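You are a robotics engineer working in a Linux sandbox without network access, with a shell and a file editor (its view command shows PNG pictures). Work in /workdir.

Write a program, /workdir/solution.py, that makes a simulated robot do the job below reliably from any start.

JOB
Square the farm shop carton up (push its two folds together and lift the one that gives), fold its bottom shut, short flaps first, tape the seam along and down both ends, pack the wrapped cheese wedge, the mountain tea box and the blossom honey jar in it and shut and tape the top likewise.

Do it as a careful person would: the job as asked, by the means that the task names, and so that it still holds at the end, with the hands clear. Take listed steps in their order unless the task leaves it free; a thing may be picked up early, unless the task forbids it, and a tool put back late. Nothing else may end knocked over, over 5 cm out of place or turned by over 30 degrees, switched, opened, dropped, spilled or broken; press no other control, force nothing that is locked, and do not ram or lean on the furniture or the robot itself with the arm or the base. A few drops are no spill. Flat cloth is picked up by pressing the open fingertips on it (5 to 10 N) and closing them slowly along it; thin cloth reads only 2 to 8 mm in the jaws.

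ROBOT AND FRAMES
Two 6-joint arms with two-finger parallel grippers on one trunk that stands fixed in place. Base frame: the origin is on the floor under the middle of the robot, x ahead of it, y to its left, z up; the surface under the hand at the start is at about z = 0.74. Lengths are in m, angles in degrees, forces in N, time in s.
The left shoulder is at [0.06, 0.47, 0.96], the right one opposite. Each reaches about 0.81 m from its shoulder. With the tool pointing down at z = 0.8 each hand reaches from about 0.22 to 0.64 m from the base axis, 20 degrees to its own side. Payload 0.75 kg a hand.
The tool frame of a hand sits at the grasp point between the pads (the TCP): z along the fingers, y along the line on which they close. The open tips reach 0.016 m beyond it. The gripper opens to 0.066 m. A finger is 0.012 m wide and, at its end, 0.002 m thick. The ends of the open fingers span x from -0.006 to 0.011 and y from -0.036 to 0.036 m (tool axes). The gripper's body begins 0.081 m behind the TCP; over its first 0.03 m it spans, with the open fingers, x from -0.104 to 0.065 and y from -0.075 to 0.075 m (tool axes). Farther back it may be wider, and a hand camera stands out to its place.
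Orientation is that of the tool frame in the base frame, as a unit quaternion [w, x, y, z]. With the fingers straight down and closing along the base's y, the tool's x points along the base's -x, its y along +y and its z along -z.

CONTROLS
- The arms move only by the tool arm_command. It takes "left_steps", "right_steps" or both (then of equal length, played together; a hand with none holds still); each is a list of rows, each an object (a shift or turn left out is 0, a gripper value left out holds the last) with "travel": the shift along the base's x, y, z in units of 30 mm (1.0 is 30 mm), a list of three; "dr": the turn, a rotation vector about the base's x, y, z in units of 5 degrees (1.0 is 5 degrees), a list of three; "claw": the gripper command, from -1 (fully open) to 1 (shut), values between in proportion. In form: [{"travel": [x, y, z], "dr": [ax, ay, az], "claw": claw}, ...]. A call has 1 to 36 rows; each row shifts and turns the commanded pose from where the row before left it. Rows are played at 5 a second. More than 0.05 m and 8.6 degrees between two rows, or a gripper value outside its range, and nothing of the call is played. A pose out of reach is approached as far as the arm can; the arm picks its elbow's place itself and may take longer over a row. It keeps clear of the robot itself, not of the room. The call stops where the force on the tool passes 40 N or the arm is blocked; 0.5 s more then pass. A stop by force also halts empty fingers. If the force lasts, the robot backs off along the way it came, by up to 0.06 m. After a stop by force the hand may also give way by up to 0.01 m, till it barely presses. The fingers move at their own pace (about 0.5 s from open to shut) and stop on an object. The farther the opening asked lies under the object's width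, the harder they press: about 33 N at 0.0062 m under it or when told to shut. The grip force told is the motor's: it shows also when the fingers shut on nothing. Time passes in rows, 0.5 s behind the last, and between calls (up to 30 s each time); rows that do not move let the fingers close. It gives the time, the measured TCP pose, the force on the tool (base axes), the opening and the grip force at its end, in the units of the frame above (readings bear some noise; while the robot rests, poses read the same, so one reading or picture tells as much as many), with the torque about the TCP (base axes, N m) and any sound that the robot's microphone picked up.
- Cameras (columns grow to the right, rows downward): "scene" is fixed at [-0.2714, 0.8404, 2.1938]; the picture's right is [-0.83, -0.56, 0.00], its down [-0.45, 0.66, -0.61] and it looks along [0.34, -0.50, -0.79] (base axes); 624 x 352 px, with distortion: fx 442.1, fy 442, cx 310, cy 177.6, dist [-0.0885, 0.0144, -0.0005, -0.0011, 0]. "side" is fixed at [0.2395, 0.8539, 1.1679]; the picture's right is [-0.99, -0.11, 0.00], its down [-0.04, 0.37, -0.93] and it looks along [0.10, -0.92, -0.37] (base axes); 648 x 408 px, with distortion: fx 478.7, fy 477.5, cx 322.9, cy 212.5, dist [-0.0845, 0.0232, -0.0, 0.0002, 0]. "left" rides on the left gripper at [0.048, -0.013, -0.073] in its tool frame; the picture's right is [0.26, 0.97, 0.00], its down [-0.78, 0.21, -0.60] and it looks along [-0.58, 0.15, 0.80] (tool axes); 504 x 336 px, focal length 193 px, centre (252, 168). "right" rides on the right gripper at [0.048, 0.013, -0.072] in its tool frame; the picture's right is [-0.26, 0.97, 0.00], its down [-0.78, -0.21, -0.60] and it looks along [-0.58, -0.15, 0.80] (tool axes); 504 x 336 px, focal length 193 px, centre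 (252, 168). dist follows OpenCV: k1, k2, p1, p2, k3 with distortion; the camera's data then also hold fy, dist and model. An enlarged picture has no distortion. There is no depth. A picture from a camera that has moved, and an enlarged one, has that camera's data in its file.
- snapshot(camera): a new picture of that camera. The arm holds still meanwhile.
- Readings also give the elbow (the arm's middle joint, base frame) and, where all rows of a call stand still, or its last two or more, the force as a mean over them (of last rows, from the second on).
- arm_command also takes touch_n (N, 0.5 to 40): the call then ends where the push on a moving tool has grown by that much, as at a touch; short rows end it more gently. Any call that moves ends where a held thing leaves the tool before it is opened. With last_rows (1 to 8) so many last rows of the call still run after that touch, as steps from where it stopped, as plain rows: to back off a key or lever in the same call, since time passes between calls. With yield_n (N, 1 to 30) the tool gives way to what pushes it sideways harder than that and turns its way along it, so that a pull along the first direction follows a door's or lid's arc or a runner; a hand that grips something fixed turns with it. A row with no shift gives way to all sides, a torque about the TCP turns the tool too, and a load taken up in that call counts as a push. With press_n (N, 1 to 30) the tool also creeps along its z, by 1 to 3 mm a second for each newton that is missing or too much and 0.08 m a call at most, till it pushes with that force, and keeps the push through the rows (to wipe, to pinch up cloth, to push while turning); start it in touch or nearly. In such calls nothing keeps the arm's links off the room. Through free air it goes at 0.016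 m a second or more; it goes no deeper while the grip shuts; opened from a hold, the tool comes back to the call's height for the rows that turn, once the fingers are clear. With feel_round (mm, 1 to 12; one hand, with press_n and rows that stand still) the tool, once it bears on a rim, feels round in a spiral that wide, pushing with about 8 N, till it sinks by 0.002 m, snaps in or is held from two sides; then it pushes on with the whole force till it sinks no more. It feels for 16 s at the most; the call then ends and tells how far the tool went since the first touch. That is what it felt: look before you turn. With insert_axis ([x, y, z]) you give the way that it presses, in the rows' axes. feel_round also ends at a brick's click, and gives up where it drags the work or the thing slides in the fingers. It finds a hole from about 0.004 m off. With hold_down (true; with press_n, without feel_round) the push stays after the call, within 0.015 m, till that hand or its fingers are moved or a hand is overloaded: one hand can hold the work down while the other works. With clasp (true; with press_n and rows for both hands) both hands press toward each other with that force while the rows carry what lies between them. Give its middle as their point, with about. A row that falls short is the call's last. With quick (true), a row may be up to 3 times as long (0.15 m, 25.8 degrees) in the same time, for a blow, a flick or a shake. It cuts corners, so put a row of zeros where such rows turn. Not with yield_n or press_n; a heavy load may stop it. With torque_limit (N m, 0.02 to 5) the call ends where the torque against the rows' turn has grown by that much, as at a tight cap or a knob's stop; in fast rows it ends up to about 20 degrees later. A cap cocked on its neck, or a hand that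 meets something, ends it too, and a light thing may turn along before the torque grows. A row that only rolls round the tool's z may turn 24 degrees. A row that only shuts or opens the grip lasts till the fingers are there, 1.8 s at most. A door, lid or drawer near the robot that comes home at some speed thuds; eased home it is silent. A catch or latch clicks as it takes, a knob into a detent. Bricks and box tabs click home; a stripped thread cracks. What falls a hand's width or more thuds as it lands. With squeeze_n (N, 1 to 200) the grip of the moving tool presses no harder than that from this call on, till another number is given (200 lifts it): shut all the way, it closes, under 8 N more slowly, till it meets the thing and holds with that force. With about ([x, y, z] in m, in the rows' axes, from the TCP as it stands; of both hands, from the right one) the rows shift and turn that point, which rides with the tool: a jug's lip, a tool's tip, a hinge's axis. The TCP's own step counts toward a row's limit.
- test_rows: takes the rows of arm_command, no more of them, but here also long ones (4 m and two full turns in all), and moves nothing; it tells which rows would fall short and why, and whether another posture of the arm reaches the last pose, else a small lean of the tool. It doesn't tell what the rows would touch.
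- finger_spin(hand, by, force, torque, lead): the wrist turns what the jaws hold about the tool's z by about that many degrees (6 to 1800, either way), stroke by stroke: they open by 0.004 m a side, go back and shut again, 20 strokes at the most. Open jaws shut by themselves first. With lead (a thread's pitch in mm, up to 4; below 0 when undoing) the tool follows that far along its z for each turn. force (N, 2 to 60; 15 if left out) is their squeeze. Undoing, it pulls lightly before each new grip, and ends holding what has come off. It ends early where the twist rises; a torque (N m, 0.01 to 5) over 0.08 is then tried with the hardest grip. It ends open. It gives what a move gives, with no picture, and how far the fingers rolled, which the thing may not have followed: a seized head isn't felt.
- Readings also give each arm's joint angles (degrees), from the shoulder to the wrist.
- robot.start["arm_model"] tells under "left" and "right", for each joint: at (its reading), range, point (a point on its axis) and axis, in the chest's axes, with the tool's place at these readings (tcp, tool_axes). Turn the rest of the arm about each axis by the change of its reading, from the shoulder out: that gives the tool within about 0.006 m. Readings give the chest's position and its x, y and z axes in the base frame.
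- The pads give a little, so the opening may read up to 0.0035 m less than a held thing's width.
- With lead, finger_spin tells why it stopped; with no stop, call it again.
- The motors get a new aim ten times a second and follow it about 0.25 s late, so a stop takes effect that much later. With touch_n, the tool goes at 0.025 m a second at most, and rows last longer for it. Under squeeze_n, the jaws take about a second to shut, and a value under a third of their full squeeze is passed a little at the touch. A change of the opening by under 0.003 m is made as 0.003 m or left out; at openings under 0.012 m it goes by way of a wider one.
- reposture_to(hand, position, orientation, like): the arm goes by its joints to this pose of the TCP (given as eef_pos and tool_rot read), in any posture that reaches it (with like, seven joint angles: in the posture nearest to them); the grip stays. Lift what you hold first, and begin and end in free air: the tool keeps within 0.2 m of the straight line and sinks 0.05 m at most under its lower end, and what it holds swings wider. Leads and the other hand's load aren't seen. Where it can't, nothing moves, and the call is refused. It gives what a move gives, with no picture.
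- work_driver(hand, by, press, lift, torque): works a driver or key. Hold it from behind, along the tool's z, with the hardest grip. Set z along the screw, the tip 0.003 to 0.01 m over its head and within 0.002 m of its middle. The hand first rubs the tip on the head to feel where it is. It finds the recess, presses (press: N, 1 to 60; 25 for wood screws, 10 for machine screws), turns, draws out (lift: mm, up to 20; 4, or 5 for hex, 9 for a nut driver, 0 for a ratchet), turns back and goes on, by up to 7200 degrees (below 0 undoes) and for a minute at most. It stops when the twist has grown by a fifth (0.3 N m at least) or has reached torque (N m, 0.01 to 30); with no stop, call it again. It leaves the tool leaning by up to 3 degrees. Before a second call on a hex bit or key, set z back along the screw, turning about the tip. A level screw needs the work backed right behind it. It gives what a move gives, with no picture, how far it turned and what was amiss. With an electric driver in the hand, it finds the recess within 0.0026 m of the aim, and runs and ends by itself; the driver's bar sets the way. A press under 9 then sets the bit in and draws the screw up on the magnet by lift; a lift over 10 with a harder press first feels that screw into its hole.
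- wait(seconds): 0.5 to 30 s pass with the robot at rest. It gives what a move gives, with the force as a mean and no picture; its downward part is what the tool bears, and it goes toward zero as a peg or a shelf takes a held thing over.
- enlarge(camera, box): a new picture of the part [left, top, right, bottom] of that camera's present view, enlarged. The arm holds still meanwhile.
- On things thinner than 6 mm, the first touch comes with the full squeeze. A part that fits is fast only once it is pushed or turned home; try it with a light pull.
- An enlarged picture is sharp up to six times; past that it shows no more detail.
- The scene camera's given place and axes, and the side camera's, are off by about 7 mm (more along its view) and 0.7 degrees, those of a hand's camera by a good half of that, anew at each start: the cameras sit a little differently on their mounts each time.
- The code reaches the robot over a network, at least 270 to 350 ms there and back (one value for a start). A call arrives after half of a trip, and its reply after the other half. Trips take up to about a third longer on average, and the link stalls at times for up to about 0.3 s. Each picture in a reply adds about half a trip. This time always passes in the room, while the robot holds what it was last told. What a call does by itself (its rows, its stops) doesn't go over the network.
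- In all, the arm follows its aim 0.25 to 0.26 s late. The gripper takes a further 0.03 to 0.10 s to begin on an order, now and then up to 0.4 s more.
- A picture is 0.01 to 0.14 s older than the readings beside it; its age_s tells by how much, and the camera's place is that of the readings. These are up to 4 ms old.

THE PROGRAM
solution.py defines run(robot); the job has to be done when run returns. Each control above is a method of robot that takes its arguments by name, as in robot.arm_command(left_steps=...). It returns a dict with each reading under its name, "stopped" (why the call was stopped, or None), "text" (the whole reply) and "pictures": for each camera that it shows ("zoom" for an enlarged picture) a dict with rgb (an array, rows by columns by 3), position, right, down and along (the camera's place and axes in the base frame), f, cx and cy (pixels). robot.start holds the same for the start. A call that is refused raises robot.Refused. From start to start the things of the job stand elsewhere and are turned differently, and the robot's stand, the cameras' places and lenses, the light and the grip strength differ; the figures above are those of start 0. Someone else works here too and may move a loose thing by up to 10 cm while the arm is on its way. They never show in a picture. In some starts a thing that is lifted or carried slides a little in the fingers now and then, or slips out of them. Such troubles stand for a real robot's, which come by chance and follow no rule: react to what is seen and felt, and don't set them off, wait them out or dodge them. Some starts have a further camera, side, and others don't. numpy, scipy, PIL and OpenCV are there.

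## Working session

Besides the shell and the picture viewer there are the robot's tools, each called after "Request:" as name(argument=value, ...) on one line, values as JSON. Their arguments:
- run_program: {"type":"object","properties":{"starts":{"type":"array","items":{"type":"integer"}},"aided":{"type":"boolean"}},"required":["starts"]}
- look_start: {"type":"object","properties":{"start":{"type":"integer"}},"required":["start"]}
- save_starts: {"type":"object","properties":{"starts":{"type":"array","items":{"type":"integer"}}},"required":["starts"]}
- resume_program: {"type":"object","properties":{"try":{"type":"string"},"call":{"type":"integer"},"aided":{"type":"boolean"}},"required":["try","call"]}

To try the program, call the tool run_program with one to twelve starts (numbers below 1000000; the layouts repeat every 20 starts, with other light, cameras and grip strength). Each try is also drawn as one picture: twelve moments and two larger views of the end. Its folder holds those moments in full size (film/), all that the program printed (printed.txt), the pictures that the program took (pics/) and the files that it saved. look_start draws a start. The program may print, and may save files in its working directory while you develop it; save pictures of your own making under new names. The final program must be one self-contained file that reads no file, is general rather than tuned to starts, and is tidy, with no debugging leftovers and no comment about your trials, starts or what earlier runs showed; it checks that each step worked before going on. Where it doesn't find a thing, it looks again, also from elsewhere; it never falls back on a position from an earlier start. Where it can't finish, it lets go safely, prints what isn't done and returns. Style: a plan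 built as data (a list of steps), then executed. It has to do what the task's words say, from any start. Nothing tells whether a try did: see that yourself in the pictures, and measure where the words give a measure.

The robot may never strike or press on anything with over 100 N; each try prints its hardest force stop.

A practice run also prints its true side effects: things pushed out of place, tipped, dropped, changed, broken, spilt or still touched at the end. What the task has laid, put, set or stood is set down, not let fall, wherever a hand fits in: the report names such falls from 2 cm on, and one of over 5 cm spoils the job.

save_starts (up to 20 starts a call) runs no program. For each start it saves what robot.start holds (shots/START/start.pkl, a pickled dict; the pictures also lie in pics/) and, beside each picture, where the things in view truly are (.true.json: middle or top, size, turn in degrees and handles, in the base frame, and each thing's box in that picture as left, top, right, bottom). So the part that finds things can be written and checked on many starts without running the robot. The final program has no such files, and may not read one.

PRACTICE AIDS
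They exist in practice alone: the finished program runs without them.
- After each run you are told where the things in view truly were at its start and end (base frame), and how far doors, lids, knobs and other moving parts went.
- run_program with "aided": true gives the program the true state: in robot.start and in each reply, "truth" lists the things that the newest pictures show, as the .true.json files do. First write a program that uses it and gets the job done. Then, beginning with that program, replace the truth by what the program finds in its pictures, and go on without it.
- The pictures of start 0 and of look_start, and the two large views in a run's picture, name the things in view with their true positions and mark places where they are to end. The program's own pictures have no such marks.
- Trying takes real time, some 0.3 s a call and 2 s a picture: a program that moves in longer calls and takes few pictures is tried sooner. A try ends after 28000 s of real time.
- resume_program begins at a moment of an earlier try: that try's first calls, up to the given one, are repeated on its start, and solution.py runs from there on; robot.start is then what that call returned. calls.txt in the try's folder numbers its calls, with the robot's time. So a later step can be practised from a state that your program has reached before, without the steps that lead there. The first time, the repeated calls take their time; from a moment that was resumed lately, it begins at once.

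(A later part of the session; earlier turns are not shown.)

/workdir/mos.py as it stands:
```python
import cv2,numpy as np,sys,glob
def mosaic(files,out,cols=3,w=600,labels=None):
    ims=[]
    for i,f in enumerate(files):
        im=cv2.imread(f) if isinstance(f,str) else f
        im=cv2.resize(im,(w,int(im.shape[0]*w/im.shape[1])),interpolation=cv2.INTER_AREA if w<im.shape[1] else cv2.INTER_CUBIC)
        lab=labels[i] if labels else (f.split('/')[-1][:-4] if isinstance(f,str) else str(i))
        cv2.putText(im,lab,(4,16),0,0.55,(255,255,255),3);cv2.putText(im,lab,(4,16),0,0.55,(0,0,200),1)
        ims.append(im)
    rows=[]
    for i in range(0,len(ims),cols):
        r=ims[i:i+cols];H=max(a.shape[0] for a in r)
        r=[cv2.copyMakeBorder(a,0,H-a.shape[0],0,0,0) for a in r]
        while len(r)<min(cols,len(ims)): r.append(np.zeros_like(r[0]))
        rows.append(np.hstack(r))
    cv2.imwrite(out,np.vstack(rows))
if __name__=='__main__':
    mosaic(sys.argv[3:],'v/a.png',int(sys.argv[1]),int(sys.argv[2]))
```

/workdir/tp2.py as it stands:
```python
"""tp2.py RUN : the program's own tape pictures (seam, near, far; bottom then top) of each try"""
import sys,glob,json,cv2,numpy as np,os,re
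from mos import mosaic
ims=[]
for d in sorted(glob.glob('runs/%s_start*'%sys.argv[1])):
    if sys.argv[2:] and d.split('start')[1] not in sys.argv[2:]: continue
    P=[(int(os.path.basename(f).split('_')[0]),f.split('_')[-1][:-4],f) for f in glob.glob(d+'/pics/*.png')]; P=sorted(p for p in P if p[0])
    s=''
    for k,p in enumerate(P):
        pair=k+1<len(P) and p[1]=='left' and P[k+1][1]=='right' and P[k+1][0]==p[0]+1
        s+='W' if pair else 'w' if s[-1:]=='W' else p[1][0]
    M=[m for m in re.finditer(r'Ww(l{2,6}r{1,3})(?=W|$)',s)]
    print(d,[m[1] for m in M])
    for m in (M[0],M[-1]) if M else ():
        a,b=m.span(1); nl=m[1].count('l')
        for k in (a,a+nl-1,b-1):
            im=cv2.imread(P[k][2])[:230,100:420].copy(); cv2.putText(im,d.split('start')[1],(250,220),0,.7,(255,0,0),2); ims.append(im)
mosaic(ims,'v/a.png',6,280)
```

Request:
run_program(starts=[112,113,114,115,116,117,118,119,131,121,122,123])

```text
start 112: the program ran to its end; ended at 1563 s after 588 calls; force stops 0; side effects: none; picture: runs/113_start112/film.png
truly, at the start (base frame, m): farm shop carton middle [0.326, -0.155, 0.742], turned -70.0 degrees; wrapped cheese wedge middle [0.578, 0.138, 0.76], turned -60.0 degrees; farm shop carton inside top [0.284, -0.17, 0.818], turned -70.0 degrees; mountain tea box middle [0.461, 0.072, 0.76], turned -114.0 degrees; blossom honey jar middle [0.291, 0.072, 0.771], turned 18.0 degrees; farm shop carton back wall middle [0.377, -0.295, 0.751], turned to 178.0 degrees (shut 90.0, open 0.0); farm shop carton left wall middle [0.313, -0.122, 0.748], turned to 2.0 degrees (shut 90.0, open 0.0); farm shop carton front top flap middle [0.409, -0.124, 0.742], turned to 0.0 degrees (shut 90.0, open 0.0); farm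 shop carton back top flap middle [0.461, -0.264, 0.751], turned to 0.0 degrees (shut 90.0, open 0.0); farm shop carton left top flap middle [0.393, -0.092, 0.748], turned to 0.0 degrees (shut 90.0, open 0.0); farm shop carton front bottom flap middle [0.242, -0.185, 0.742], turned to 0.0 degrees (shut 90.0, open 0.0); farm shop carton back bottom flap middle [0.294, -0.326, 0.751], turned to 0.0 degrees (shut 90.0, open 0.0); farm shop carton left bottom flap middle [0.234, -0.151, 0.748], turned to 0.0 degrees (shut 90.0, open 0.0); leaflet middle [0.628, -0.187, 0.873], turned -90.0 degrees; red tape gun middle [0.473, -0.531, 0.769], turned 8.0 degrees
truly, at the end (base frame, m): farm shop carton middle [0.337, -0.074, 0.792], turned 162.0 degrees; wrapped cheese wedge middle [0.417, -0.027, 0.767], turned -104.0 degrees; mountain tea box middle [0.299, 0.016, 0.767], turned 75.0 degrees; blossom honey jar middle [0.36, -0.005, 0.774], turned 0.0 degrees; red tape gun middle [0.469, -0.531, 0.769], turned 9.0 degrees; farm shop carton front top flap middle [0.349, -0.037, 0.843], turned to 90.2 degrees (shut 90.0, open 0.0)
truly, parts that move: farm shop carton back wall turns from 90 (shut) to 0 (open) degrees: 178 at the start, 45 to 178 on the way, 87.8 at the end; farm shop carton left wall turns from 90 (shut) to 0 (open) degrees: 2 at the start, 2 to 135 on the way, 92.2 at the end; farm shop carton front top flap turns from 90 (shut) to 0 (open) degrees: 0 at the start, -60.4 to 90.3 on the way, 90.2 at the end; farm shop carton back top flap turns from 90 (shut) to 0 (open) degrees: 0 at the start, -68.9 to 90.3 on the way, 90.3 at the end; farm shop carton left top flap turns from 90 (shut) to 0 (open) degrees: 0 at the start, 0 to 131.9 on the way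, 90 at the end; farm shop carton front bottom flap turns from 90 (shut) to 0 (open) degrees: 0 at the start, -0.5 to 90.4 on the way, 90 at the end; farm shop carton back bottom flap turns from 90 (shut) to 0 (open) degrees: 0 at the start, 0 to 90.5 on the way, 90 at the end; farm shop carton left bottom flap turns from 90 (shut) to 0 (open) degrees: 0 at the start, 0 to 158.3 on the way, 89.7 at the end
Could not take the tape gun: an arm was stopped on its way.
The carton is packed and taped.

start 113: the program ran to its end; ended at 1477 s after 582 calls; force stops 0; side effects: none; picture: runs/113_start113/film.png
truly, at the start (base frame, m): farm shop carton middle [0.289, -0.163, 0.742], turned -102.0 degrees; wrapped cheese wedge middle [0.319, 0.043, 0.76], turned -30.0 degrees; farm shop carton inside top [0.245, -0.154, 0.818], turned -102.0 degrees; mountain tea box middle [0.492, -0.062, 0.76], turned 52.0 degrees; blossom honey jar middle [0.393, 0.209, 0.771], turned -17.0 degrees; farm shop carton left top flap middle [0.379, -0.146, 0.748], turned to 0.0 degrees (shut 90.0, open 0.0); farm shop carton front top flap middle [0.376, -0.181, 0.742], turned to 0.0 degrees (shut 90.0, open 0.0); farm shop carton left wall middle [0.296, -0.129, 0.748], turned to 2.0 degrees (shut 90.0, open 0.0); farm shop carton back top flap middle [0.345, -0.328, 0.751], turned to 0.0 degrees (shut 90.0, open 0.0); farm shop carton back wall middle [0.258, -0.31, 0.751], turned to 178.0 degrees (shut 90.0, open 0.0); farm shop carton left bottom flap middle [0.212, -0.112, 0.748], turned to 0.0 degrees (shut 90.0, open 0.0); farm shop carton front bottom flap middle [0.202, -0.145, 0.742], turned to 0.0 degrees (shut 90.0, open 0.0); farm shop carton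 back bottom flap middle [0.171, -0.292, 0.751], turned to 0.0 degrees (shut 90.0, open 0.0); leaflet middle [0.684, -0.249, 0.873], turned -87.0 degrees
truly, at the end (base frame, m): farm shop carton middle [0.339, -0.073, 0.792], turned 163.0 degrees; wrapped cheese wedge middle [0.421, -0.023, 0.767], turned -102.0 degrees; mountain tea box middle [0.298, 0.018, 0.767], turned -105.0 degrees; blossom honey jar middle [0.363, 0.004, 0.775], turned -2.0 degrees; red tape gun middle [0.408, -0.592, 0.769], turned -8.0 degrees; farm shop carton front top flap middle [0.351, -0.036, 0.843], turned to 90.3 degrees (shut 90.0, open 0.0)
truly, parts that move: farm shop carton left top flap turns from 90 (shut) to 0 (open) degrees: 0 at the start, 0 to 131.9 on the way, 90 at the end; farm shop carton front top flap turns from 90 (shut) to 0 (open) degrees: 0 at the start, -62.4 to 90.3 on the way, 90.3 at the end; farm shop carton left wall turns from 90 (shut) to 0 (open) degrees: 2 at the start, 2 to 135 on the way, 92.4 at the end; farm shop carton back top flap turns from 90 (shut) to 0 (open) degrees: 0 at the start, -68.9 to 90.3 on the way, 90.3 at the end; farm shop carton back wall turns from 90 (shut) to 0 (open) degrees: 178 at the start, 45 to 178 on the way, 87.6 at the end; farm shop carton left bottom flap turns from 90 (shut) to 0 (open) degrees: 0 at the start, 0 to 154.7 on the way, 89.7 at the end; farm shop carton front bottom flap turns from 90 (shut) to 0 (open) degrees: 0 at the start, -1.2 to 90.5 on the way, 90 at the end; farm shop carton back bottom flap turns from 90 (shut) to 0 (open) degrees: 0 at the start, 0 to 90.4 on the way, 90 at the end
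The carton is packed and taped.

start 114: the program ran to its end; ended at 1501 s after 562 calls; force stops 0; side effects: none; picture: runs/113_start114/film.png
truly, at the start (base frame, m): farm shop carton middle [0.467, -0.264, 0.742], turned -85.0 degrees; wrapped cheese wedge middle [0.42, 0.085, 0.76], turned -38.0 degrees; farm shop carton inside top [0.423, -0.268, 0.818], turned -85.0 degrees; mountain tea box middle [0.535, 0.035, 0.76], turned -91.0 degrees; blossom honey jar middle [0.306, 0.057, 0.771], turned 177.0 degrees; farm shop carton back bottom flap middle [0.391, -0.421, 0.751], turned to 0.0 degrees (shut 90.0, open 0.0); farm shop carton back wall middle [0.48, -0.413, 0.751], turned to 178.0 degrees (shut 90.0, open 0.0); farm shop carton right bottom flap middle [0.398, -0.455, 0.744], turned to -0.0 degrees (shut 90.0, open 0.0); farm shop carton front bottom flap middle [0.379, -0.271, 0.742], turned to 0.0 degrees (shut 90.0, open 0.0); farm shop carton right wall middle [0.483, -0.448, 0.744], turned to 2.0 degrees (shut 90.0, open 0.0); farm shop carton left bottom flap middle [0.379, -0.236, 0.748], turned to 0.0 degrees (shut 90.0, open 0.0); farm shop carton left wall middle [0.464, -0.229, 0.748], turned to 2.0 degrees (shut 90.0, open 0.0); farm shop carton back top flap middle [0.568, -0.406, 0.751], turned to 0.0 degrees (shut 90.0, open 0.0); farm shop carton right top flap middle [0.567, -0.441, 0.744], turned to -0.0 degrees (shut 90.0, open 0.0); farm shop carton front top flap middle [0.556, -0.256, 0.742], turned to 0.0 degrees (shut 90.0, open 0.0); farm shop carton left top flap middle [0.549, -0.222, 0.748], turned to 0.0 degrees (shut 90.0, open 0.0)
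truly, at the end (base frame, m): farm shop carton middle [0.351, -0.077, 0.792], turned 163.0 degrees; wrapped cheese wedge middle [0.432, -0.03, 0.767], turned -106.0 degrees; farm shop carton inside top [0.374, -0.004, 0.748], turned 163.0 degrees; mountain tea box middle [0.311, 0.015, 0.767], turned -107.0 degrees; blossom honey jar middle [0.371, -0.009, 0.775], turned -174.0 degrees; red tape gun middle [0.389, -0.685, 0.769], turned 10.0 degrees; farm shop carton front top flap middle [0.362, -0.04, 0.843], turned to 90.3 degrees (shut 90.0, open 0.0)
truly, parts that move: farm shop carton back bottom flap turns from 90 (shut) to 0 (open) degrees: 0 at the start, 0 to 90.5 on the way, 90 at the end; farm shop carton back wall turns from 90 (shut) to 0 (open) degrees: 178 at the start, 45 to 178 on the way, 88 at the end; farm shop carton right bottom flap turns from 90 (shut) to 0 (open) degrees: -0 at the start, -0 to 157.3 on the way, 89.7 at the end; farm shop carton front bottom flap turns from 90 (shut) to 0 (open) degrees: 0 at the start, -0.6 to 90.5 on the way, 90 at the end; farm shop carton right wall turns from 90 (shut) to 0 (open) degrees: 2 at the start, 2 to 135 on the way, 92 at the end; farm shop carton left bottom flap turns from 90 (shut) to 0 (open) degrees: 0 at the start, 0 to 154.2 on the way, 89.7 at the end; farm shop carton left wall turns from 90 (shut) to 0 (open) degrees: 2 at the start, 2 to 135 on the way, 92 at the end; farm shop carton back top flap turns from 90 (shut) to 0 (open) degrees: 0 at the start, -67.8 to 90.3 on the way, 90.3 at the end
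The carton is packed and taped.

start 115: the program ran to its end; ended at 1577 s after 611 calls; force stops 0; side effects: none; picture: runs/113_start115/film.png
truly, at the start (base frame, m): farm shop carton middle [0.424, -0.263, 0.742], turned -123.0 degrees; wrapped cheese wedge middle [0.303, 0.194, 0.76], turned 165.0 degrees; farm shop carton inside top [0.386, -0.239, 0.818], turned -123.0 degrees; mountain tea box middle [0.509, 0.028, 0.76], turned -99.0 degrees; blossom honey jar middle [0.375, 0.018, 0.771], turned 24.0 degrees; farm shop carton left bottom flap middle [0.372, -0.187, 0.748], turned to 0.0 degrees (shut 90.0, open 0.0); farm shop carton left wall middle [0.443, -0.234, 0.748], turned to 2.0 degrees (shut 90.0, open 0.0); farm shop carton front bottom flap middle [0.349, -0.215, 0.742], turned to 0.0 degrees (shut 90.0, open 0.0); farm shop carton back bottom flap middle [0.268, -0.34, 0.751], turned to 0.0 degrees (shut 90.0, open 0.0); farm shop carton back wall middle [0.342, -0.389, 0.751], turned to 178.0 degrees (shut 90.0, open 0.0); farm shop carton left top flap middle [0.514, -0.28, 0.748], turned to 0.0 degrees (shut 90.0, open 0.0); farm shop carton front top flap middle [0.498, -0.312, 0.742], turned to 0.0 degrees (shut 90.0, open 0.0); farm shop carton right bottom flap middle [0.252, -0.372, 0.744], turned to -0.0 degrees (shut 90.0, open 0.0); farm shop carton right wall middle [0.323, -0.418, 0.744], turned to 2.0 degrees (shut 90.0, open 0.0); farm shop carton back top flap middle [0.416, -0.437, 0.751], turned to 0.0 degrees (shut 90.0, open 0.0); leaflet middle [0.717, -0.374, 0.873], turned -94.0 degrees
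truly, at the end (base frame, m): farm shop carton middle [0.351, -0.075, 0.792], turned 162.0 degrees; wrapped cheese wedge middle [0.435, -0.028, 0.767], turned -104.0 degrees; farm shop carton inside top [0.375, -0.002, 0.748], turned 162.0 degrees; mountain tea box middle [0.312, 0.017, 0.767], turned -107.0 degrees; blossom honey jar middle [0.369, -0.007, 0.774], turned 4.0 degrees; red tape gun middle [0.424, -0.581, 0.769], turned 6.0 degrees; farm shop carton front top flap middle [0.363, -0.039, 0.843], turned to 90.2 degrees (shut 90.0, open 0.0)
truly, parts that move: farm shop carton left bottom flap turns from 90 (shut) to 0 (open) degrees: 0 at the start, 0 to 153.6 on the way, 89.7 at the end; farm shop carton left wall turns from 90 (shut) to 0 (open) degrees: 2 at the start, 2 to 135 on the way, 92.4 at the end; farm shop carton front bottom flap turns from 90 (shut) to 0 (open) degrees: 0 at the start, -0.9 to 90.4 on the way, 90 at the end; farm shop carton back bottom flap turns from 90 (shut) to 0 (open) degrees: 0 at the start, 0 to 90.4 on the way, 90 at the end; farm shop carton back wall turns from 90 (shut) to 0 (open) degrees: 178 at the start, 45 to 178 on the way, 87.6 at the end; farm shop carton left top flap turns from 90 (shut) to 0 (open) degrees: 0 at the start, 0 to 131.9 on the way, 90 at the end; farm shop carton front top flap turns from 90 (shut) to 0 (open) degrees: 0 at the start, -63.7 to 90.3 on the way, 90.2 at the end; farm shop carton right bottom flap turns from 90 (shut) to 0 (open) degrees: -0 at the start, -0 to 153.7 on the way, 89.7 at the end
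Could not set the goods aside: no hand can get at the fallen jar.
The carton is packed and taped.

start 116: the program ran to its end; ended at 1660 s after 644 calls; force stops 0; side effects: none; picture: runs/113_start116/film.png
truly, at the start (base frame, m): farm shop carton middle [0.381, -0.167, 0.742], turned -60.0 degrees; wrapped cheese wedge middle [0.313, 0.186, 0.76], turned -11.0 degrees; farm shop carton inside top [0.343, -0.189, 0.818], turned -60.0 degrees; mountain tea box middle [0.505, 0.048, 0.76], turned 50.0 degrees; blossom honey jar middle [0.395, 0.033, 0.771], turned 53.0 degrees; farm shop carton back wall middle [0.456, -0.297, 0.751], turned to 178.0 degrees (shut 90.0, open 0.0); farm shop carton back bottom flap middle [0.379, -0.341, 0.751], turned to 0.0 degrees (shut 90.0, open 0.0); farm shop carton back top flap middle [0.533, -0.253, 0.751], turned to 0.0 degrees (shut 90.0, open 0.0); farm shop carton right top flap middle [0.547, -0.285, 0.744], turned to -0.0 degrees (shut 90.0, open 0.0); farm shop carton front bottom flap middle [0.304, -0.212, 0.742], turned to 0.0 degrees (shut 90.0, open 0.0); farm shop carton left top flap middle [0.437, -0.095, 0.748], turned to 0.0 degrees (shut 90.0, open 0.0); farm shop carton left wall middle [0.364, -0.137, 0.748], turned to 2.0 degrees (shut 90.0, open 0.0); farm shop carton front top flap middle [0.458, -0.123, 0.742], turned to 0.0 degrees (shut 90.0, open 0.0); farm shop carton left bottom flap middle [0.29, -0.179, 0.748], turned to 0.0 degrees (shut 90.0, open 0.0); red tape gun middle [0.423, -0.565, 0.769], turned 20.0 degrees; leaflet middle [0.744, -0.222, 0.873], turned -89.0 degrees
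truly, at the end (base frame, m): farm shop carton middle [0.357, -0.079, 0.792], turned 165.0 degrees; wrapped cheese wedge middle [0.434, -0.02, 0.767], turned 72.0 degrees; mountain tea box middle [0.309, 0.008, 0.767], turned -103.0 degrees; blossom honey jar middle [0.37, -0.002, 0.775], turned 36.0 degrees; red tape gun middle [0.414, -0.564, 0.769], turned 20.0 degrees; farm shop carton front top flap middle [0.367, -0.042, 0.843], turned to 90.2 degrees (shut 90.0, open 0.0)
truly, parts that move: farm shop carton back wall turns from 90 (shut) to 0 (open) degrees: 178 at the start, 45 to 178 on the way, 87.6 at the end; farm shop carton back bottom flap turns from 90 (shut) to 0 (open) degrees: 0 at the start, 0 to 90.5 on the way, 90 at the end; farm shop carton back top flap turns from 90 (shut) to 0 (open) degrees: 0 at the start, -68 to 90.3 on the way, 90.3 at the end; farm shop carton right top flap turns from 90 (shut) to 0 (open) degrees: -0 at the start, -0 to 132.3 on the way, 90.1 at the end; farm shop carton front bottom flap turns from 90 (shut) to 0 (open) degrees: 0 at the start, -0.8 to 90.5 on the way, 90 at the end; farm shop carton left top flap turns from 90 (shut) to 0 (open) degrees: 0 at the start, 0 to 132 on the way, 90 at the end; farm shop carton left wall turns from 90 (shut) to 0 (open) degrees: 2 at the start, 2 to 135 on the way, 92.4 at the end; farm shop carton front top flap turns from 90 (shut) to 0 (open) degrees: 0 at the start, -61.9 to 90.3 on the way, 90.2 at the end
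The carton is packed and taped.

start 117: the program ran to its end; ended at 1576 s after 609 calls; force stops 0; side effects: none; picture: runs/113_start117/film.png
truly, at the start (base frame, m): farm shop carton middle [0.317, -0.22, 0.742], turned -82.0 degrees; wrapped cheese wedge middle [0.316, 0.064, 0.76], turned 91.0 degrees; farm shop carton inside top [0.273, -0.226, 0.818], turned -82.0 degrees; mountain tea box middle [0.619, -0.062, 0.76], turned -18.0 degrees; blossom honey jar middle [0.411, -0.046, 0.771], turned 38.0 degrees; farm shop carton back top flap middle [0.426, -0.356, 0.751], turned to 0.0 degrees (shut 90.0, open 0.0); farm shop carton right top flap middle [0.427, -0.391, 0.744], turned to -0.0 degrees (shut 90.0, open 0.0); farm shop carton back wall middle [0.338, -0.368, 0.751], turned to 178.0 degrees (shut 90.0, open 0.0); farm shop carton right wall middle [0.343, -0.403, 0.744], turned to 2.0 degrees (shut 90.0, open 0.0); red tape gun middle [0.399, -0.587, 0.769], turned 4.0 degrees; leaflet middle [0.705, -0.359, 0.873], turned -93.0 degrees; farm shop carton right bottom flap middle [0.258, -0.415, 0.744], turned to -0.0 degrees (shut 90.0, open 0.0); farm shop carton back bottom flap middle [0.25, -0.38, 0.751], turned to 0.0 degrees (shut 90.0, open 0.0); farm shop carton front top flap middle [0.405, -0.207, 0.742], turned to 0.0 degrees (shut 90.0, open 0.0); farm shop carton left top flap middle [0.397, -0.173, 0.748], turned to 0.0 degrees (shut 90.0, open 0.0); farm shop carton left wall middle [0.312, -0.185, 0.748], turned to 2.0 degrees (shut 90.0, open 0.0)
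truly, at the end (base frame, m): farm shop carton middle [0.343, -0.067, 0.792], turned 162.0 degrees; wrapped cheese wedge middle [0.427, -0.021, 0.767], turned -108.0 degrees; farm shop carton inside top [0.366, 0.006, 0.748], turned 162.0 degrees; mountain tea box middle [0.301, 0.023, 0.767], turned -109.0 degrees; blossom honey jar middle [0.359, 0.004, 0.774], turned 19.0 degrees; red tape gun middle [0.397, -0.581, 0.769], turned 2.0 degrees; farm shop carton back top flap middle [0.384, 0.041, 0.843], turned to 90.3 degrees (shut 90.0, open 0.0); farm shop carton back wall middle [0.396, 0.077, 0.792], turned to 87.6 degrees (shut 90.0, open 0.0)
truly, parts that move: farm shop carton back top flap turns from 90 (shut) to 0 (open) degrees: 0 at the start, -67 to 90.3 on the way, 90.3 at the end; farm shop carton right top flap turns from 90 (shut) to 0 (open) degrees: -0 at the start, -0 to 132.3 on the way, 90 at the end; farm shop carton back wall turns from 90 (shut) to 0 (open) degrees: 178 at the start, 45 to 178 on the way, 87.6 at the end; farm shop carton right wall turns from 90 (shut) to 0 (open) degrees: 2 at the start, 2 to 135 on the way, 92.4 at the end; farm shop carton right bottom flap turns from 90 (shut) to 0 (open) degrees: -0 at the start, -0 to 150.6 on the way, 89.7 at the end; farm shop carton back bottom flap turns from 90 (shut) to 0 (open) degrees: 0 at the start, 0 to 90.5 on the way, 90 at the end; farm shop carton front top flap turns from 90 (shut) to 0 (open) degrees: 0 at the start, -61.2 to 90.3 on the way, 90.3 at the end; farm shop carton left top flap turns from 90 (shut) to 0 (open) degrees: 0 at the start, 0 to 132 on the way, 90 at the end
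The carton is packed and taped.

start 118: the program ran to its end; ended at 1525 s after 568 calls; force stops 0; side effects: none; picture: runs/113_start118/film.png
truly, at the start (base frame, m): farm shop carton middle [0.365, -0.149, 0.742], turned -106.0 degrees; wrapped cheese wedge middle [0.385, 0.266, 0.76], turned -126.0 degrees; farm shop carton inside top [0.322, -0.137, 0.818], turned -106.0 degrees; mountain tea box middle [0.421, 0.042, 0.76], turned -153.0 degrees; blossom honey jar middle [0.274, 0.079, 0.771], turned 117.0 degrees; farm shop carton left wall middle [0.375, -0.115, 0.748], turned to 2.0 degrees (shut 90.0, open 0.0); farm shop carton back wall middle [0.324, -0.293, 0.751], turned to 178.0 degrees (shut 90.0, open 0.0); farm shop carton front top flap middle [0.451, -0.173, 0.742], turned to 0.0 degrees (shut 90.0, open 0.0); farm shop carton left top flap middle [0.457, -0.138, 0.748], turned to 0.0 degrees (shut 90.0, open 0.0); farm shop carton back top flap middle [0.41, -0.317, 0.751], turned to 0.0 degrees (shut 90.0, open 0.0); farm shop carton left bottom flap middle [0.293, -0.092, 0.748], turned to 0.0 degrees (shut 90.0, open 0.0); farm shop carton front bottom flap middle [0.28, -0.125, 0.742], turned to 0.0 degrees (shut 90.0, open 0.0); farm shop carton back bottom flap middle [0.239, -0.269, 0.751], turned to 0.0 degrees (shut 90.0, open 0.0); farm shop carton right wall middle [0.315, -0.327, 0.744], turned to 2.0 degrees (shut 90.0, open 0.0); farm shop carton right top flap middle [0.396, -0.35, 0.744], turned to -0.0 degrees (shut 90.0, open 0.0); farm shop carton right bottom flap middle [0.233, -0.304, 0.744], turned to -0.0 degrees (shut 90.0, open 0.0)
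truly, at the end (base frame, m): farm shop carton middle [0.338, -0.067, 0.792], turned 160.0 degrees; wrapped cheese wedge middle [0.424, -0.026, 0.767], turned -111.0 degrees; farm shop carton inside top [0.364, 0.005, 0.748], turned 160.0 degrees; mountain tea box middle [0.304, 0.024, 0.767], turned 72.0 degrees; blossom honey jar middle [0.364, -0.001, 0.775], turned 36.0 degrees; red tape gun middle [0.487, -0.527, 0.769], turned 13.0 degrees; farm shop carton front top flap middle [0.351, -0.032, 0.843], turned to 90.2 degrees (shut 90.0, open 0.0)
truly, parts that move: farm shop carton left wall turns from 90 (shut) to 0 (open) degrees: 2 at the start, 2 to 135 on the way, 92.1 at the end; farm shop carton back wall turns from 90 (shut) to 0 (open) degrees: 178 at the start, 45 to 178 on the way, 87.9 at the end; farm shop carton front top flap turns from 90 (shut) to 0 (open) degrees: 0 at the start, -63.1 to 90.3 on the way, 90.2 at the end; farm shop carton left top flap turns from 90 (shut) to 0 (open) degrees: 0 at the start, 0 to 131.9 on the way, 90 at the end; farm shop carton back top flap turns from 90 (shut) to 0 (open) degrees: 0 at the start, -68.1 to 90.3 on the way, 90.3 at the end; farm shop carton left bottom flap turns from 90 (shut) to 0 (open) degrees: 0 at the start, 0 to 155.2 on the way, 89.7 at the end; farm shop carton front bottom flap turns from 90 (shut) to 0 (open) degrees: 0 at the start, -1.1 to 90.4 on the way, 90 at the end; farm shop carton back bottom flap turns from 90 (shut) to 0 (open) degrees: 0 at the start, 0 to 90.5 on the way, 90 at the end
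The carton is packed and taped.

start 119: the program ran to its end; ended at 1554 s after 582 calls; force stops 0; side effects: none; picture: runs/113_start119/film.png
truly, at the start (base frame, m): farm shop carton middle [0.375, -0.125, 0.742], turned -90.0 degrees; wrapped cheese wedge middle [0.48, 0.161, 0.76], turned -16.0 degrees; farm shop carton inside top [0.33, -0.125, 0.818], turned -90.0 degrees; mountain tea box middle [0.572, 0.04, 0.76], turned -99.0 degrees; blossom honey jar middle [0.405, 0.04, 0.771], turned 22.0 degrees; farm shop carton back wall middle [0.375, -0.275, 0.751], turned to 178.0 degrees (shut 90.0, open 0.0); farm shop carton back bottom flap middle [0.286, -0.275, 0.751], turned to 0.0 degrees (shut 90.0, open 0.0); farm shop carton back top flap middle [0.464, -0.275, 0.751], turned to 0.0 degrees (shut 90.0, open 0.0); farm shop carton left wall middle [0.375, -0.09, 0.748], turned to 2.0 degrees (shut 90.0, open 0.0); farm shop carton front bottom flap middle [0.286, -0.125, 0.742], turned to 0.0 degrees (shut 90.0, open 0.0); farm shop carton front top flap middle [0.464, -0.125, 0.742], turned to 0.0 degrees (shut 90.0, open 0.0); farm shop carton left bottom flap middle [0.29, -0.09, 0.748], turned to 0.0 degrees (shut 90.0, open 0.0); farm shop carton left top flap middle [0.46, -0.09, 0.748], turned to 0.0 degrees (shut 90.0, open 0.0); leaflet middle [0.729, -0.2, 0.873], turned -90.0 degrees; red tape gun middle [0.394, -0.536, 0.769], turned 10.0 degrees
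truly, at the end (base frame, m): farm shop carton middle [0.351, -0.066, 0.792], turned 163.0 degrees; wrapped cheese wedge middle [0.435, -0.017, 0.767], turned -101.0 degrees; farm shop carton inside top [0.373, 0.008, 0.748], turned 163.0 degrees; mountain tea box middle [0.31, 0.025, 0.767], turned -105.0 degrees; blossom honey jar middle [0.373, 0.007, 0.775], turned -55.0 degrees; red tape gun middle [0.39, -0.537, 0.769], turned 9.0 degrees; farm shop carton front top flap middle [0.362, -0.029, 0.843], turned to 90.2 degrees (shut 90.0, open 0.0)
truly, parts that move: farm shop carton back wall turns from 90 (shut) to 0 (open) degrees: 178 at the start, 45 to 178 on the way, 87.9 at the end; farm shop carton back bottom flap turns from 90 (shut) to 0 (open) degrees: 0 at the start, 0 to 90.4 on the way, 90 at the end; farm shop carton back top flap turns from 90 (shut) to 0 (open) degrees: 0 at the start, -68.9 to 90.3 on the way, 90.3 at the end; farm shop carton left wall turns from 90 (shut) to 0 (open) degrees: 2 at the start, 2 to 135 on the way, 92.1 at the end; farm shop carton front bottom flap turns from 90 (shut) to 0 (open) degrees: 0 at the start, 0 to 90.5 on the way, 90 at the end; farm shop carton front top flap turns from 90 (shut) to 0 (open) degrees: 0 at the start, -63.1 to 90.3 on the way, 90.2 at the end; farm shop carton left bottom flap turns from 90 (shut) to 0 (open) degrees: 0 at the start, 0 to 152.9 on the way, 89.7 at the end; farm shop carton left top flap turns from 90 (shut) to 0 (open) degrees: 0 at the start, 0 to 131.9 on the way, 90 at the end
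The carton is packed and taped.

start 131: the program ran to its end; ended at 1483 s after 568 calls; force stops 0; side effects: none; picture: runs/113_start131/film.png
truly, at the start (base frame, m): farm shop carton middle [0.333, -0.182, 0.742], turned -89.0 degrees; wrapped cheese wedge middle [0.319, 0.059, 0.76], turned 24.0 degrees; farm shop carton inside top [0.288, -0.182, 0.818], turned -89.0 degrees; mountain tea box middle [0.519, 0.161, 0.76], turned -149.0 degrees; blossom honey jar middle [0.445, 0.037, 0.771], turned 46.0 degrees; farm shop carton left wall middle [0.332, -0.147, 0.748], turned to 2.0 degrees (shut 90.0, open 0.0); farm shop carton left top flap middle [0.417, -0.146, 0.748], turned to 0.0 degrees (shut 90.0, open 0.0); farm shop carton front top flap middle [0.422, -0.181, 0.742], turned to 0.0 degrees (shut 90.0, open 0.0); farm shop carton back wall middle [0.334, -0.332, 0.751], turned to 178.0 degrees (shut 90.0, open 0.0); farm shop carton left bottom flap middle [0.247, -0.147, 0.748], turned to 0.0 degrees (shut 90.0, open 0.0); farm shop carton back top flap middle [0.423, -0.331, 0.751], turned to 0.0 degrees (shut 90.0, open 0.0); farm shop carton front bottom flap middle [0.244, -0.183, 0.742], turned to 0.0 degrees (shut 90.0, open 0.0); farm shop carton back bottom flap middle [0.245, -0.333, 0.751], turned to 0.0 degrees (shut 90.0, open 0.0); leaflet middle [0.749, -0.212, 0.873], turned -107.0 degrees
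truly, at the end (base frame, m): farm shop carton middle [0.347, -0.078, 0.792], turned 163.0 degrees; wrapped cheese wedge middle [0.427, -0.031, 0.767], turned -103.0 degrees; farm shop carton inside top [0.37, -0.005, 0.748], turned 163.0 degrees; mountain tea box middle [0.305, 0.011, 0.767], turned 72.0 degrees; blossom honey jar middle [0.367, -0.009, 0.775], turned 26.0 degrees; farm shop carton front top flap middle [0.359, -0.042, 0.843], turned to 90.3 degrees (shut 90.0, open 0.0)
truly, parts that move: farm shop carton left wall turns from 90 (shut) to 0 (open) degrees: 2 at the start, 2 to 135 on the way, 92 at the end; farm shop carton left top flap turns from 90 (shut) to 0 (open) degrees: 0 at the start, 0 to 131.9 on the way, 90 at the end; farm shop carton front top flap turns from 90 (shut) to 0 (open) degrees: 0 at the start, -61.8 to 90.3 on the way, 90.3 at the end; farm shop carton back wall turns from 90 (shut) to 0 (open) degrees: 178 at the start, 45 to 178 on the way, 88 at the end; farm shop carton left bottom flap turns from 90 (shut) to 0 (open) degrees: 0 at the start, 0 to 157.5 on the way, 89.7 at the end; farm shop carton back top flap turns from 90 (shut) to 0 (open) degrees: 0 at the start, -64.9 to 90.3 on the way, 90.3 at the end; farm shop carton front bottom flap turns from 90 (shut) to 0 (open) degrees: 0 at the start, -0.8 to 90.4 on the way, 90 at the end; farm shop carton back bottom flap turns from 90 (shut) to 0 (open) degrees: 0 at the start, 0 to 90.5 on the way, 90 at the end
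The carton is packed and taped.

start 121: the program ran to its end; ended at 1531 s after 587 calls; force stops 0; side effects: none; picture: runs/113_start121/film.png
truly, at the start (base frame, m): farm shop carton middle [0.346, -0.311, 0.742], turned -94.0 degrees; wrapped cheese wedge middle [0.312, 0.008, 0.76], turned -160.0 degrees; farm shop carton inside top [0.302, -0.307, 0.818], turned -94.0 degrees; mountain tea box middle [0.404, -0.127, 0.76], turned 22.0 degrees; blossom honey jar middle [0.57, -0.028, 0.771], turned 46.0 degrees; farm shop carton back wall middle [0.335, -0.46, 0.751], turned to 178.0 degrees (shut 90.0, open 0.0); farm shop carton back bottom flap middle [0.247, -0.454, 0.751], turned to 0.0 degrees (shut 90.0, open 0.0); farm shop carton right wall middle [0.332, -0.496, 0.744], turned to 2.0 degrees (shut 90.0, open 0.0); farm shop carton right bottom flap middle [0.248, -0.489, 0.744], turned to -0.0 degrees (shut 90.0, open 0.0); farm shop carton back top flap middle [0.424, -0.467, 0.751], turned to 0.0 degrees (shut 90.0, open 0.0); farm shop carton right top flap middle [0.417, -0.502, 0.744], turned to -0.0 degrees (shut 90.0, open 0.0); farm shop carton front bottom flap middle [0.258, -0.304, 0.742], turned to 0.0 degrees (shut 90.0, open 0.0); farm shop carton left wall middle [0.349, -0.276, 0.748], turned to 2.0 degrees (shut 90.0, open 0.0); farm shop carton left bottom flap middle [0.264, -0.269, 0.748], turned to 0.0 degrees (shut 90.0, open 0.0); farm shop carton front top flap middle [0.435, -0.317, 0.742], turned to 0.0 degrees (shut 90.0, open 0.0); farm shop carton left top flap middle [0.434, -0.282, 0.748], turned to 0.0 degrees (shut 90.0, open 0.0)
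truly, at the end (base frame, m): farm shop carton middle [0.338, -0.065, 0.792], turned 162.0 degrees; wrapped cheese wedge middle [0.421, -0.017, 0.767], turned -105.0 degrees; farm shop carton inside top [0.362, 0.007, 0.748], turned 162.0 degrees; mountain tea box middle [0.304, 0.025, 0.767], turned -108.0 degrees; blossom honey jar middle [0.364, 0.004, 0.775], turned -61.0 degrees; red tape gun middle [0.437, -0.676, 0.769], turned -4.0 degrees; farm shop carton front top flap middle [0.35, -0.029, 0.843], turned to 90.3 degrees (shut 90.0, open 0.0); farm shop carton back top flap middle [0.38, 0.042, 0.843], turned to 90.3 degrees (shut 90.0, open 0.0); farm shop carton back wall middle [0.392, 0.078, 0.792], turned to 87.8 degrees (shut 90.0, open 0.0)
truly, parts that move: farm shop carton back wall turns from 90 (shut) to 0 (open) degrees: 178 at the start, 45 to 178 on the way, 87.8 at the end; farm shop carton back bottom flap turns from 90 (shut) to 0 (open) degrees: 0 at the start, 0 to 90.4 on the way, 90 at the end; farm shop carton right wall turns from 90 (shut) to 0 (open) degrees: 2 at the start, 2 to 135 on the way, 92.2 at the end; farm shop carton right bottom flap turns from 90 (shut) to 0 (open) degrees: -0 at the start, -0 to 148.3 on the way, 89.7 at the end; farm shop carton back top flap turns from 90 (shut) to 0 (open) degrees: 0 at the start, -69.3 to 90.3 on the way, 90.3 at the end; farm shop carton right top flap turns from 90 (shut) to 0 (open) degrees: -0 at the start, -0 to 132.3 on the way, 90 at the end; farm shop carton front bottom flap turns from 90 (shut) to 0 (open) degrees: 0 at the start, -0.3 to 90.4 on the way, 90 at the end; farm shop carton left wall turns from 90 (shut) to 0 (open) degrees: 2 at the start, 2 to 135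 on the way, 92.2 at the end
The carton is packed and taped.

start 122: the program ran to its end; ended at 1569 s after 591 calls; force stops 0; side effects: none; picture: runs/113_start122/film.png
truly, at the start (base frame, m): farm shop carton middle [0.465, -0.086, 0.742], turned -98.0 degrees; wrapped cheese wedge middle [0.246, 0.128, 0.76], turned 143.0 degrees; farm shop carton inside top [0.421, -0.08, 0.818], turned -98.0 degrees; mountain tea box middle [0.388, 0.207, 0.76], turned -94.0 degrees; blossom honey jar middle [0.464, 0.077, 0.771], turned 82.0 degrees; farm shop carton back bottom flap middle [0.357, -0.222, 0.751], turned to 0.0 degrees (shut 90.0, open 0.0); farm shop carton right bottom flap middle [0.356, -0.257, 0.744], turned to -0.0 degrees (shut 90.0, open 0.0); farm shop carton front bottom flap middle [0.377, -0.074, 0.742], turned to 0.0 degrees (shut 90.0, open 0.0); farm shop carton left bottom flap middle [0.385, -0.039, 0.748], turned to 0.0 degrees (shut 90.0, open 0.0); farm shop carton back wall middle [0.445, -0.234, 0.751], turned to 178.0 degrees (shut 90.0, open 0.0); farm shop carton right wall middle [0.44, -0.269, 0.744], turned to 2.0 degrees (shut 90.0, open 0.0); farm shop carton left wall middle [0.469, -0.051, 0.748], turned to 2.0 degrees (shut 90.0, open 0.0); farm shop carton back top flap middle [0.533, -0.246, 0.751], turned to 0.0 degrees (shut 90.0, open 0.0); farm shop carton right top flap middle [0.524, -0.28, 0.744], turned to -0.0 degrees (shut 90.0, open 0.0); farm shop carton front top flap middle [0.553, -0.097, 0.742], turned to 0.0 degrees (shut 90.0, open 0.0); farm shop carton left top flap middle [0.554, -0.062, 0.748], turned to 0.0 degrees (shut 90.0, open 0.0)
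truly, at the end (base frame, m): farm shop carton middle [0.343, -0.069, 0.792], turned 162.0 degrees; wrapped cheese wedge middle [0.425, -0.023, 0.767], turned -106.0 degrees; farm shop carton inside top [0.367, 0.004, 0.748], turned 162.0 degrees; mountain tea box middle [0.305, 0.02, 0.767], turned 72.0 degrees; blossom honey jar middle [0.366, -0.006, 0.775], turned 89.0 degrees; red tape gun middle [0.366, -0.518, 0.769], turned 24.0 degrees; farm shop carton back top flap middle [0.385, 0.039, 0.843], turned to 90.3 degrees (shut 90.0, open 0.0); farm shop carton back wall middle [0.397, 0.075, 0.792], turned to 87.7 degrees (shut 90.0, open 0.0)
truly, parts that move: farm shop carton back bottom flap turns from 90 (shut) to 0 (open) degrees: 0 at the start, 0 to 90.4 on the way, 90 at the end; farm shop carton right bottom flap turns from 90 (shut) to 0 (open) degrees: -0 at the start, -0 to 160.9 on the way, 89.7 at the end; farm shop carton front bottom flap turns from 90 (shut) to 0 (open) degrees: 0 at the start, -0.6 to 90.6 on the way, 90 at the end; farm shop carton left bottom flap turns from 90 (shut) to 0 (open) degrees: 0 at the start, 0 to 151.9 on the way, 89.7 at the end; farm shop carton back wall turns from 90 (shut) to 0 (open) degrees: 178 at the start, 45 to 178 on the way, 87.7 at the end; farm shop carton right wall turns from 90 (shut) to 0 (open) degrees: 2 at the start, 2 to 135 on the way, 92.3 at the end; farm shop carton left wall turns from 90 (shut) to 0 (open) degrees: 2 at the start, 2 to 135 on the way, 92.3 at the end; farm shop carton back top flap turns from 90 (shut) to 0 (open) degrees: 0 at the start, -66.5 to 90.3 on the way, 90.3 at the end
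The carton is packed and taped.

start 123: the program ran to its end; ended at 1935 s after 715 calls; force stops 0; side effects: none; picture: runs/113_start123/film.png
truly, at the start (base frame, m): farm shop carton middle [0.387, -0.204, 0.742], turned -103.0 degrees; wrapped cheese wedge middle [0.381, 0.008, 0.76], turned -59.0 degrees; farm shop carton inside top [0.343, -0.194, 0.818], turned -103.0 degrees; mountain tea box middle [0.609, 0.056, 0.76], turned 54.0 degrees; blossom honey jar middle [0.504, 0.012, 0.771], turned -97.0 degrees; farm shop carton back wall middle [0.353, -0.35, 0.751], turned to 178.0 degrees (shut 90.0, open 0.0); farm shop carton back top flap middle [0.439, -0.37, 0.751], turned to 0.0 degrees (shut 90.0, open 0.0); farm shop carton right wall middle [0.345, -0.385, 0.744], turned to 2.0 degrees (shut 90.0, open 0.0); farm shop carton back bottom flap middle [0.266, -0.33, 0.751], turned to 0.0 degrees (shut 90.0, open 0.0); farm shop carton right top flap middle [0.428, -0.404, 0.744], turned to -0.0 degrees (shut 90.0, open 0.0); farm shop carton right bottom flap middle [0.262, -0.365, 0.744], turned to -0.0 degrees (shut 90.0, open 0.0); farm shop carton left bottom flap middle [0.312, -0.151, 0.748], turned to 0.0 degrees (shut 90.0, open 0.0); farm shop carton front top flap middle [0.473, -0.224, 0.742], turned to 0.0 degrees (shut 90.0, open 0.0); farm shop carton left wall middle [0.395, -0.17, 0.748], turned to 2.0 degrees (shut 90.0, open 0.0); farm shop carton front bottom flap middle [0.3, -0.184, 0.742], turned to 0.0 degrees (shut 90.0, open 0.0); farm shop carton left top flap middle [0.477, -0.189, 0.748], turned to 0.0 degrees (shut 90.0, open 0.0)
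truly, at the end (base frame, m): farm shop carton middle [0.352, -0.08, 0.792], turned 161.0 degrees; wrapped cheese wedge middle [0.434, -0.038, 0.767], turned -109.0 degrees; farm shop carton inside top [0.377, -0.008, 0.748], turned 161.0 degrees; mountain tea box middle [0.314, 0.011, 0.767], turned -106.0 degrees; blossom honey jar middle [0.375, -0.012, 0.775], turned -114.0 degrees; red tape gun middle [0.391, -0.622, 0.769], turned 10.0 degrees; farm shop carton front top flap middle [0.364, -0.044, 0.843], turned to 90.2 degrees (shut 90.0, open 0.0)
truly, parts that move: farm shop carton back wall turns from 90 (shut) to 0 (open) degrees: 178 at the start, 45 to 178 on the way, 87.6 at the end; farm shop carton back top flap turns from 90 (shut) to 0 (open) degrees: 0 at the start, -66.5 to 90.3 on the way, 90.3 at the end; farm shop carton right wall turns from 90 (shut) to 0 (open) degrees: 2 at the start, 2 to 135 on the way, 92.4 at the end; farm shop carton back bottom flap turns from 90 (shut) to 0 (open) degrees: 0 at the start, 0 to 90.5 on the way, 90 at the end; farm shop carton right top flap turns from 90 (shut) to 0 (open) degrees: -0 at the start, -0 to 132.3 on the way, 90 at the end; farm shop carton right bottom flap turns from 90 (shut) to 0 (open) degrees: -0 at the start, -0 to 152.4 on the way, 89.7 at the end; farm shop carton left bottom flap turns from 90 (shut) to 0 (open) degrees: 0 at the start, 0 to 155.2 on the way, 89.7 at the end; farm shop carton front top flap turns from 90 (shut) to 0 (open) degrees: 0 at the start, -60.5 to 90.3 on the way, 90.2 at the end
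Could not take the tape gun: the tape gun is not in the hand as it should be.
The carton is packed and taped.
```

```bash
cd /workdir; md5sum solution.py; python3 tp2.py 113 112 113 114 115 116 117 | tail -6; cp v/a.png v/b.png; python3 tp2.py 113 118 119 131 121 122 123 | tail -6
```

```text
a4f042646e01b261225d1556aa419b0e  solution.py
runs/113_start112 ['llr', 'llr']
runs/113_start113 ['llr', 'llr']
runs/113_start114 ['llr', 'llr']
runs/113_start115 ['lllr', 'llr']
runs/113_start116 ['llr', 'llr']
runs/113_start117 ['llr', 'llr']
runs/113_start118 ['llr', 'llr']
runs/113_start119 ['llr', 'llr']
runs/113_start121 ['llr', 'llr']
runs/113_start122 ['llr', 'llr']
runs/113_start123 ['llr', 'llr']
runs/113_start131 ['llr', 'llr']
```

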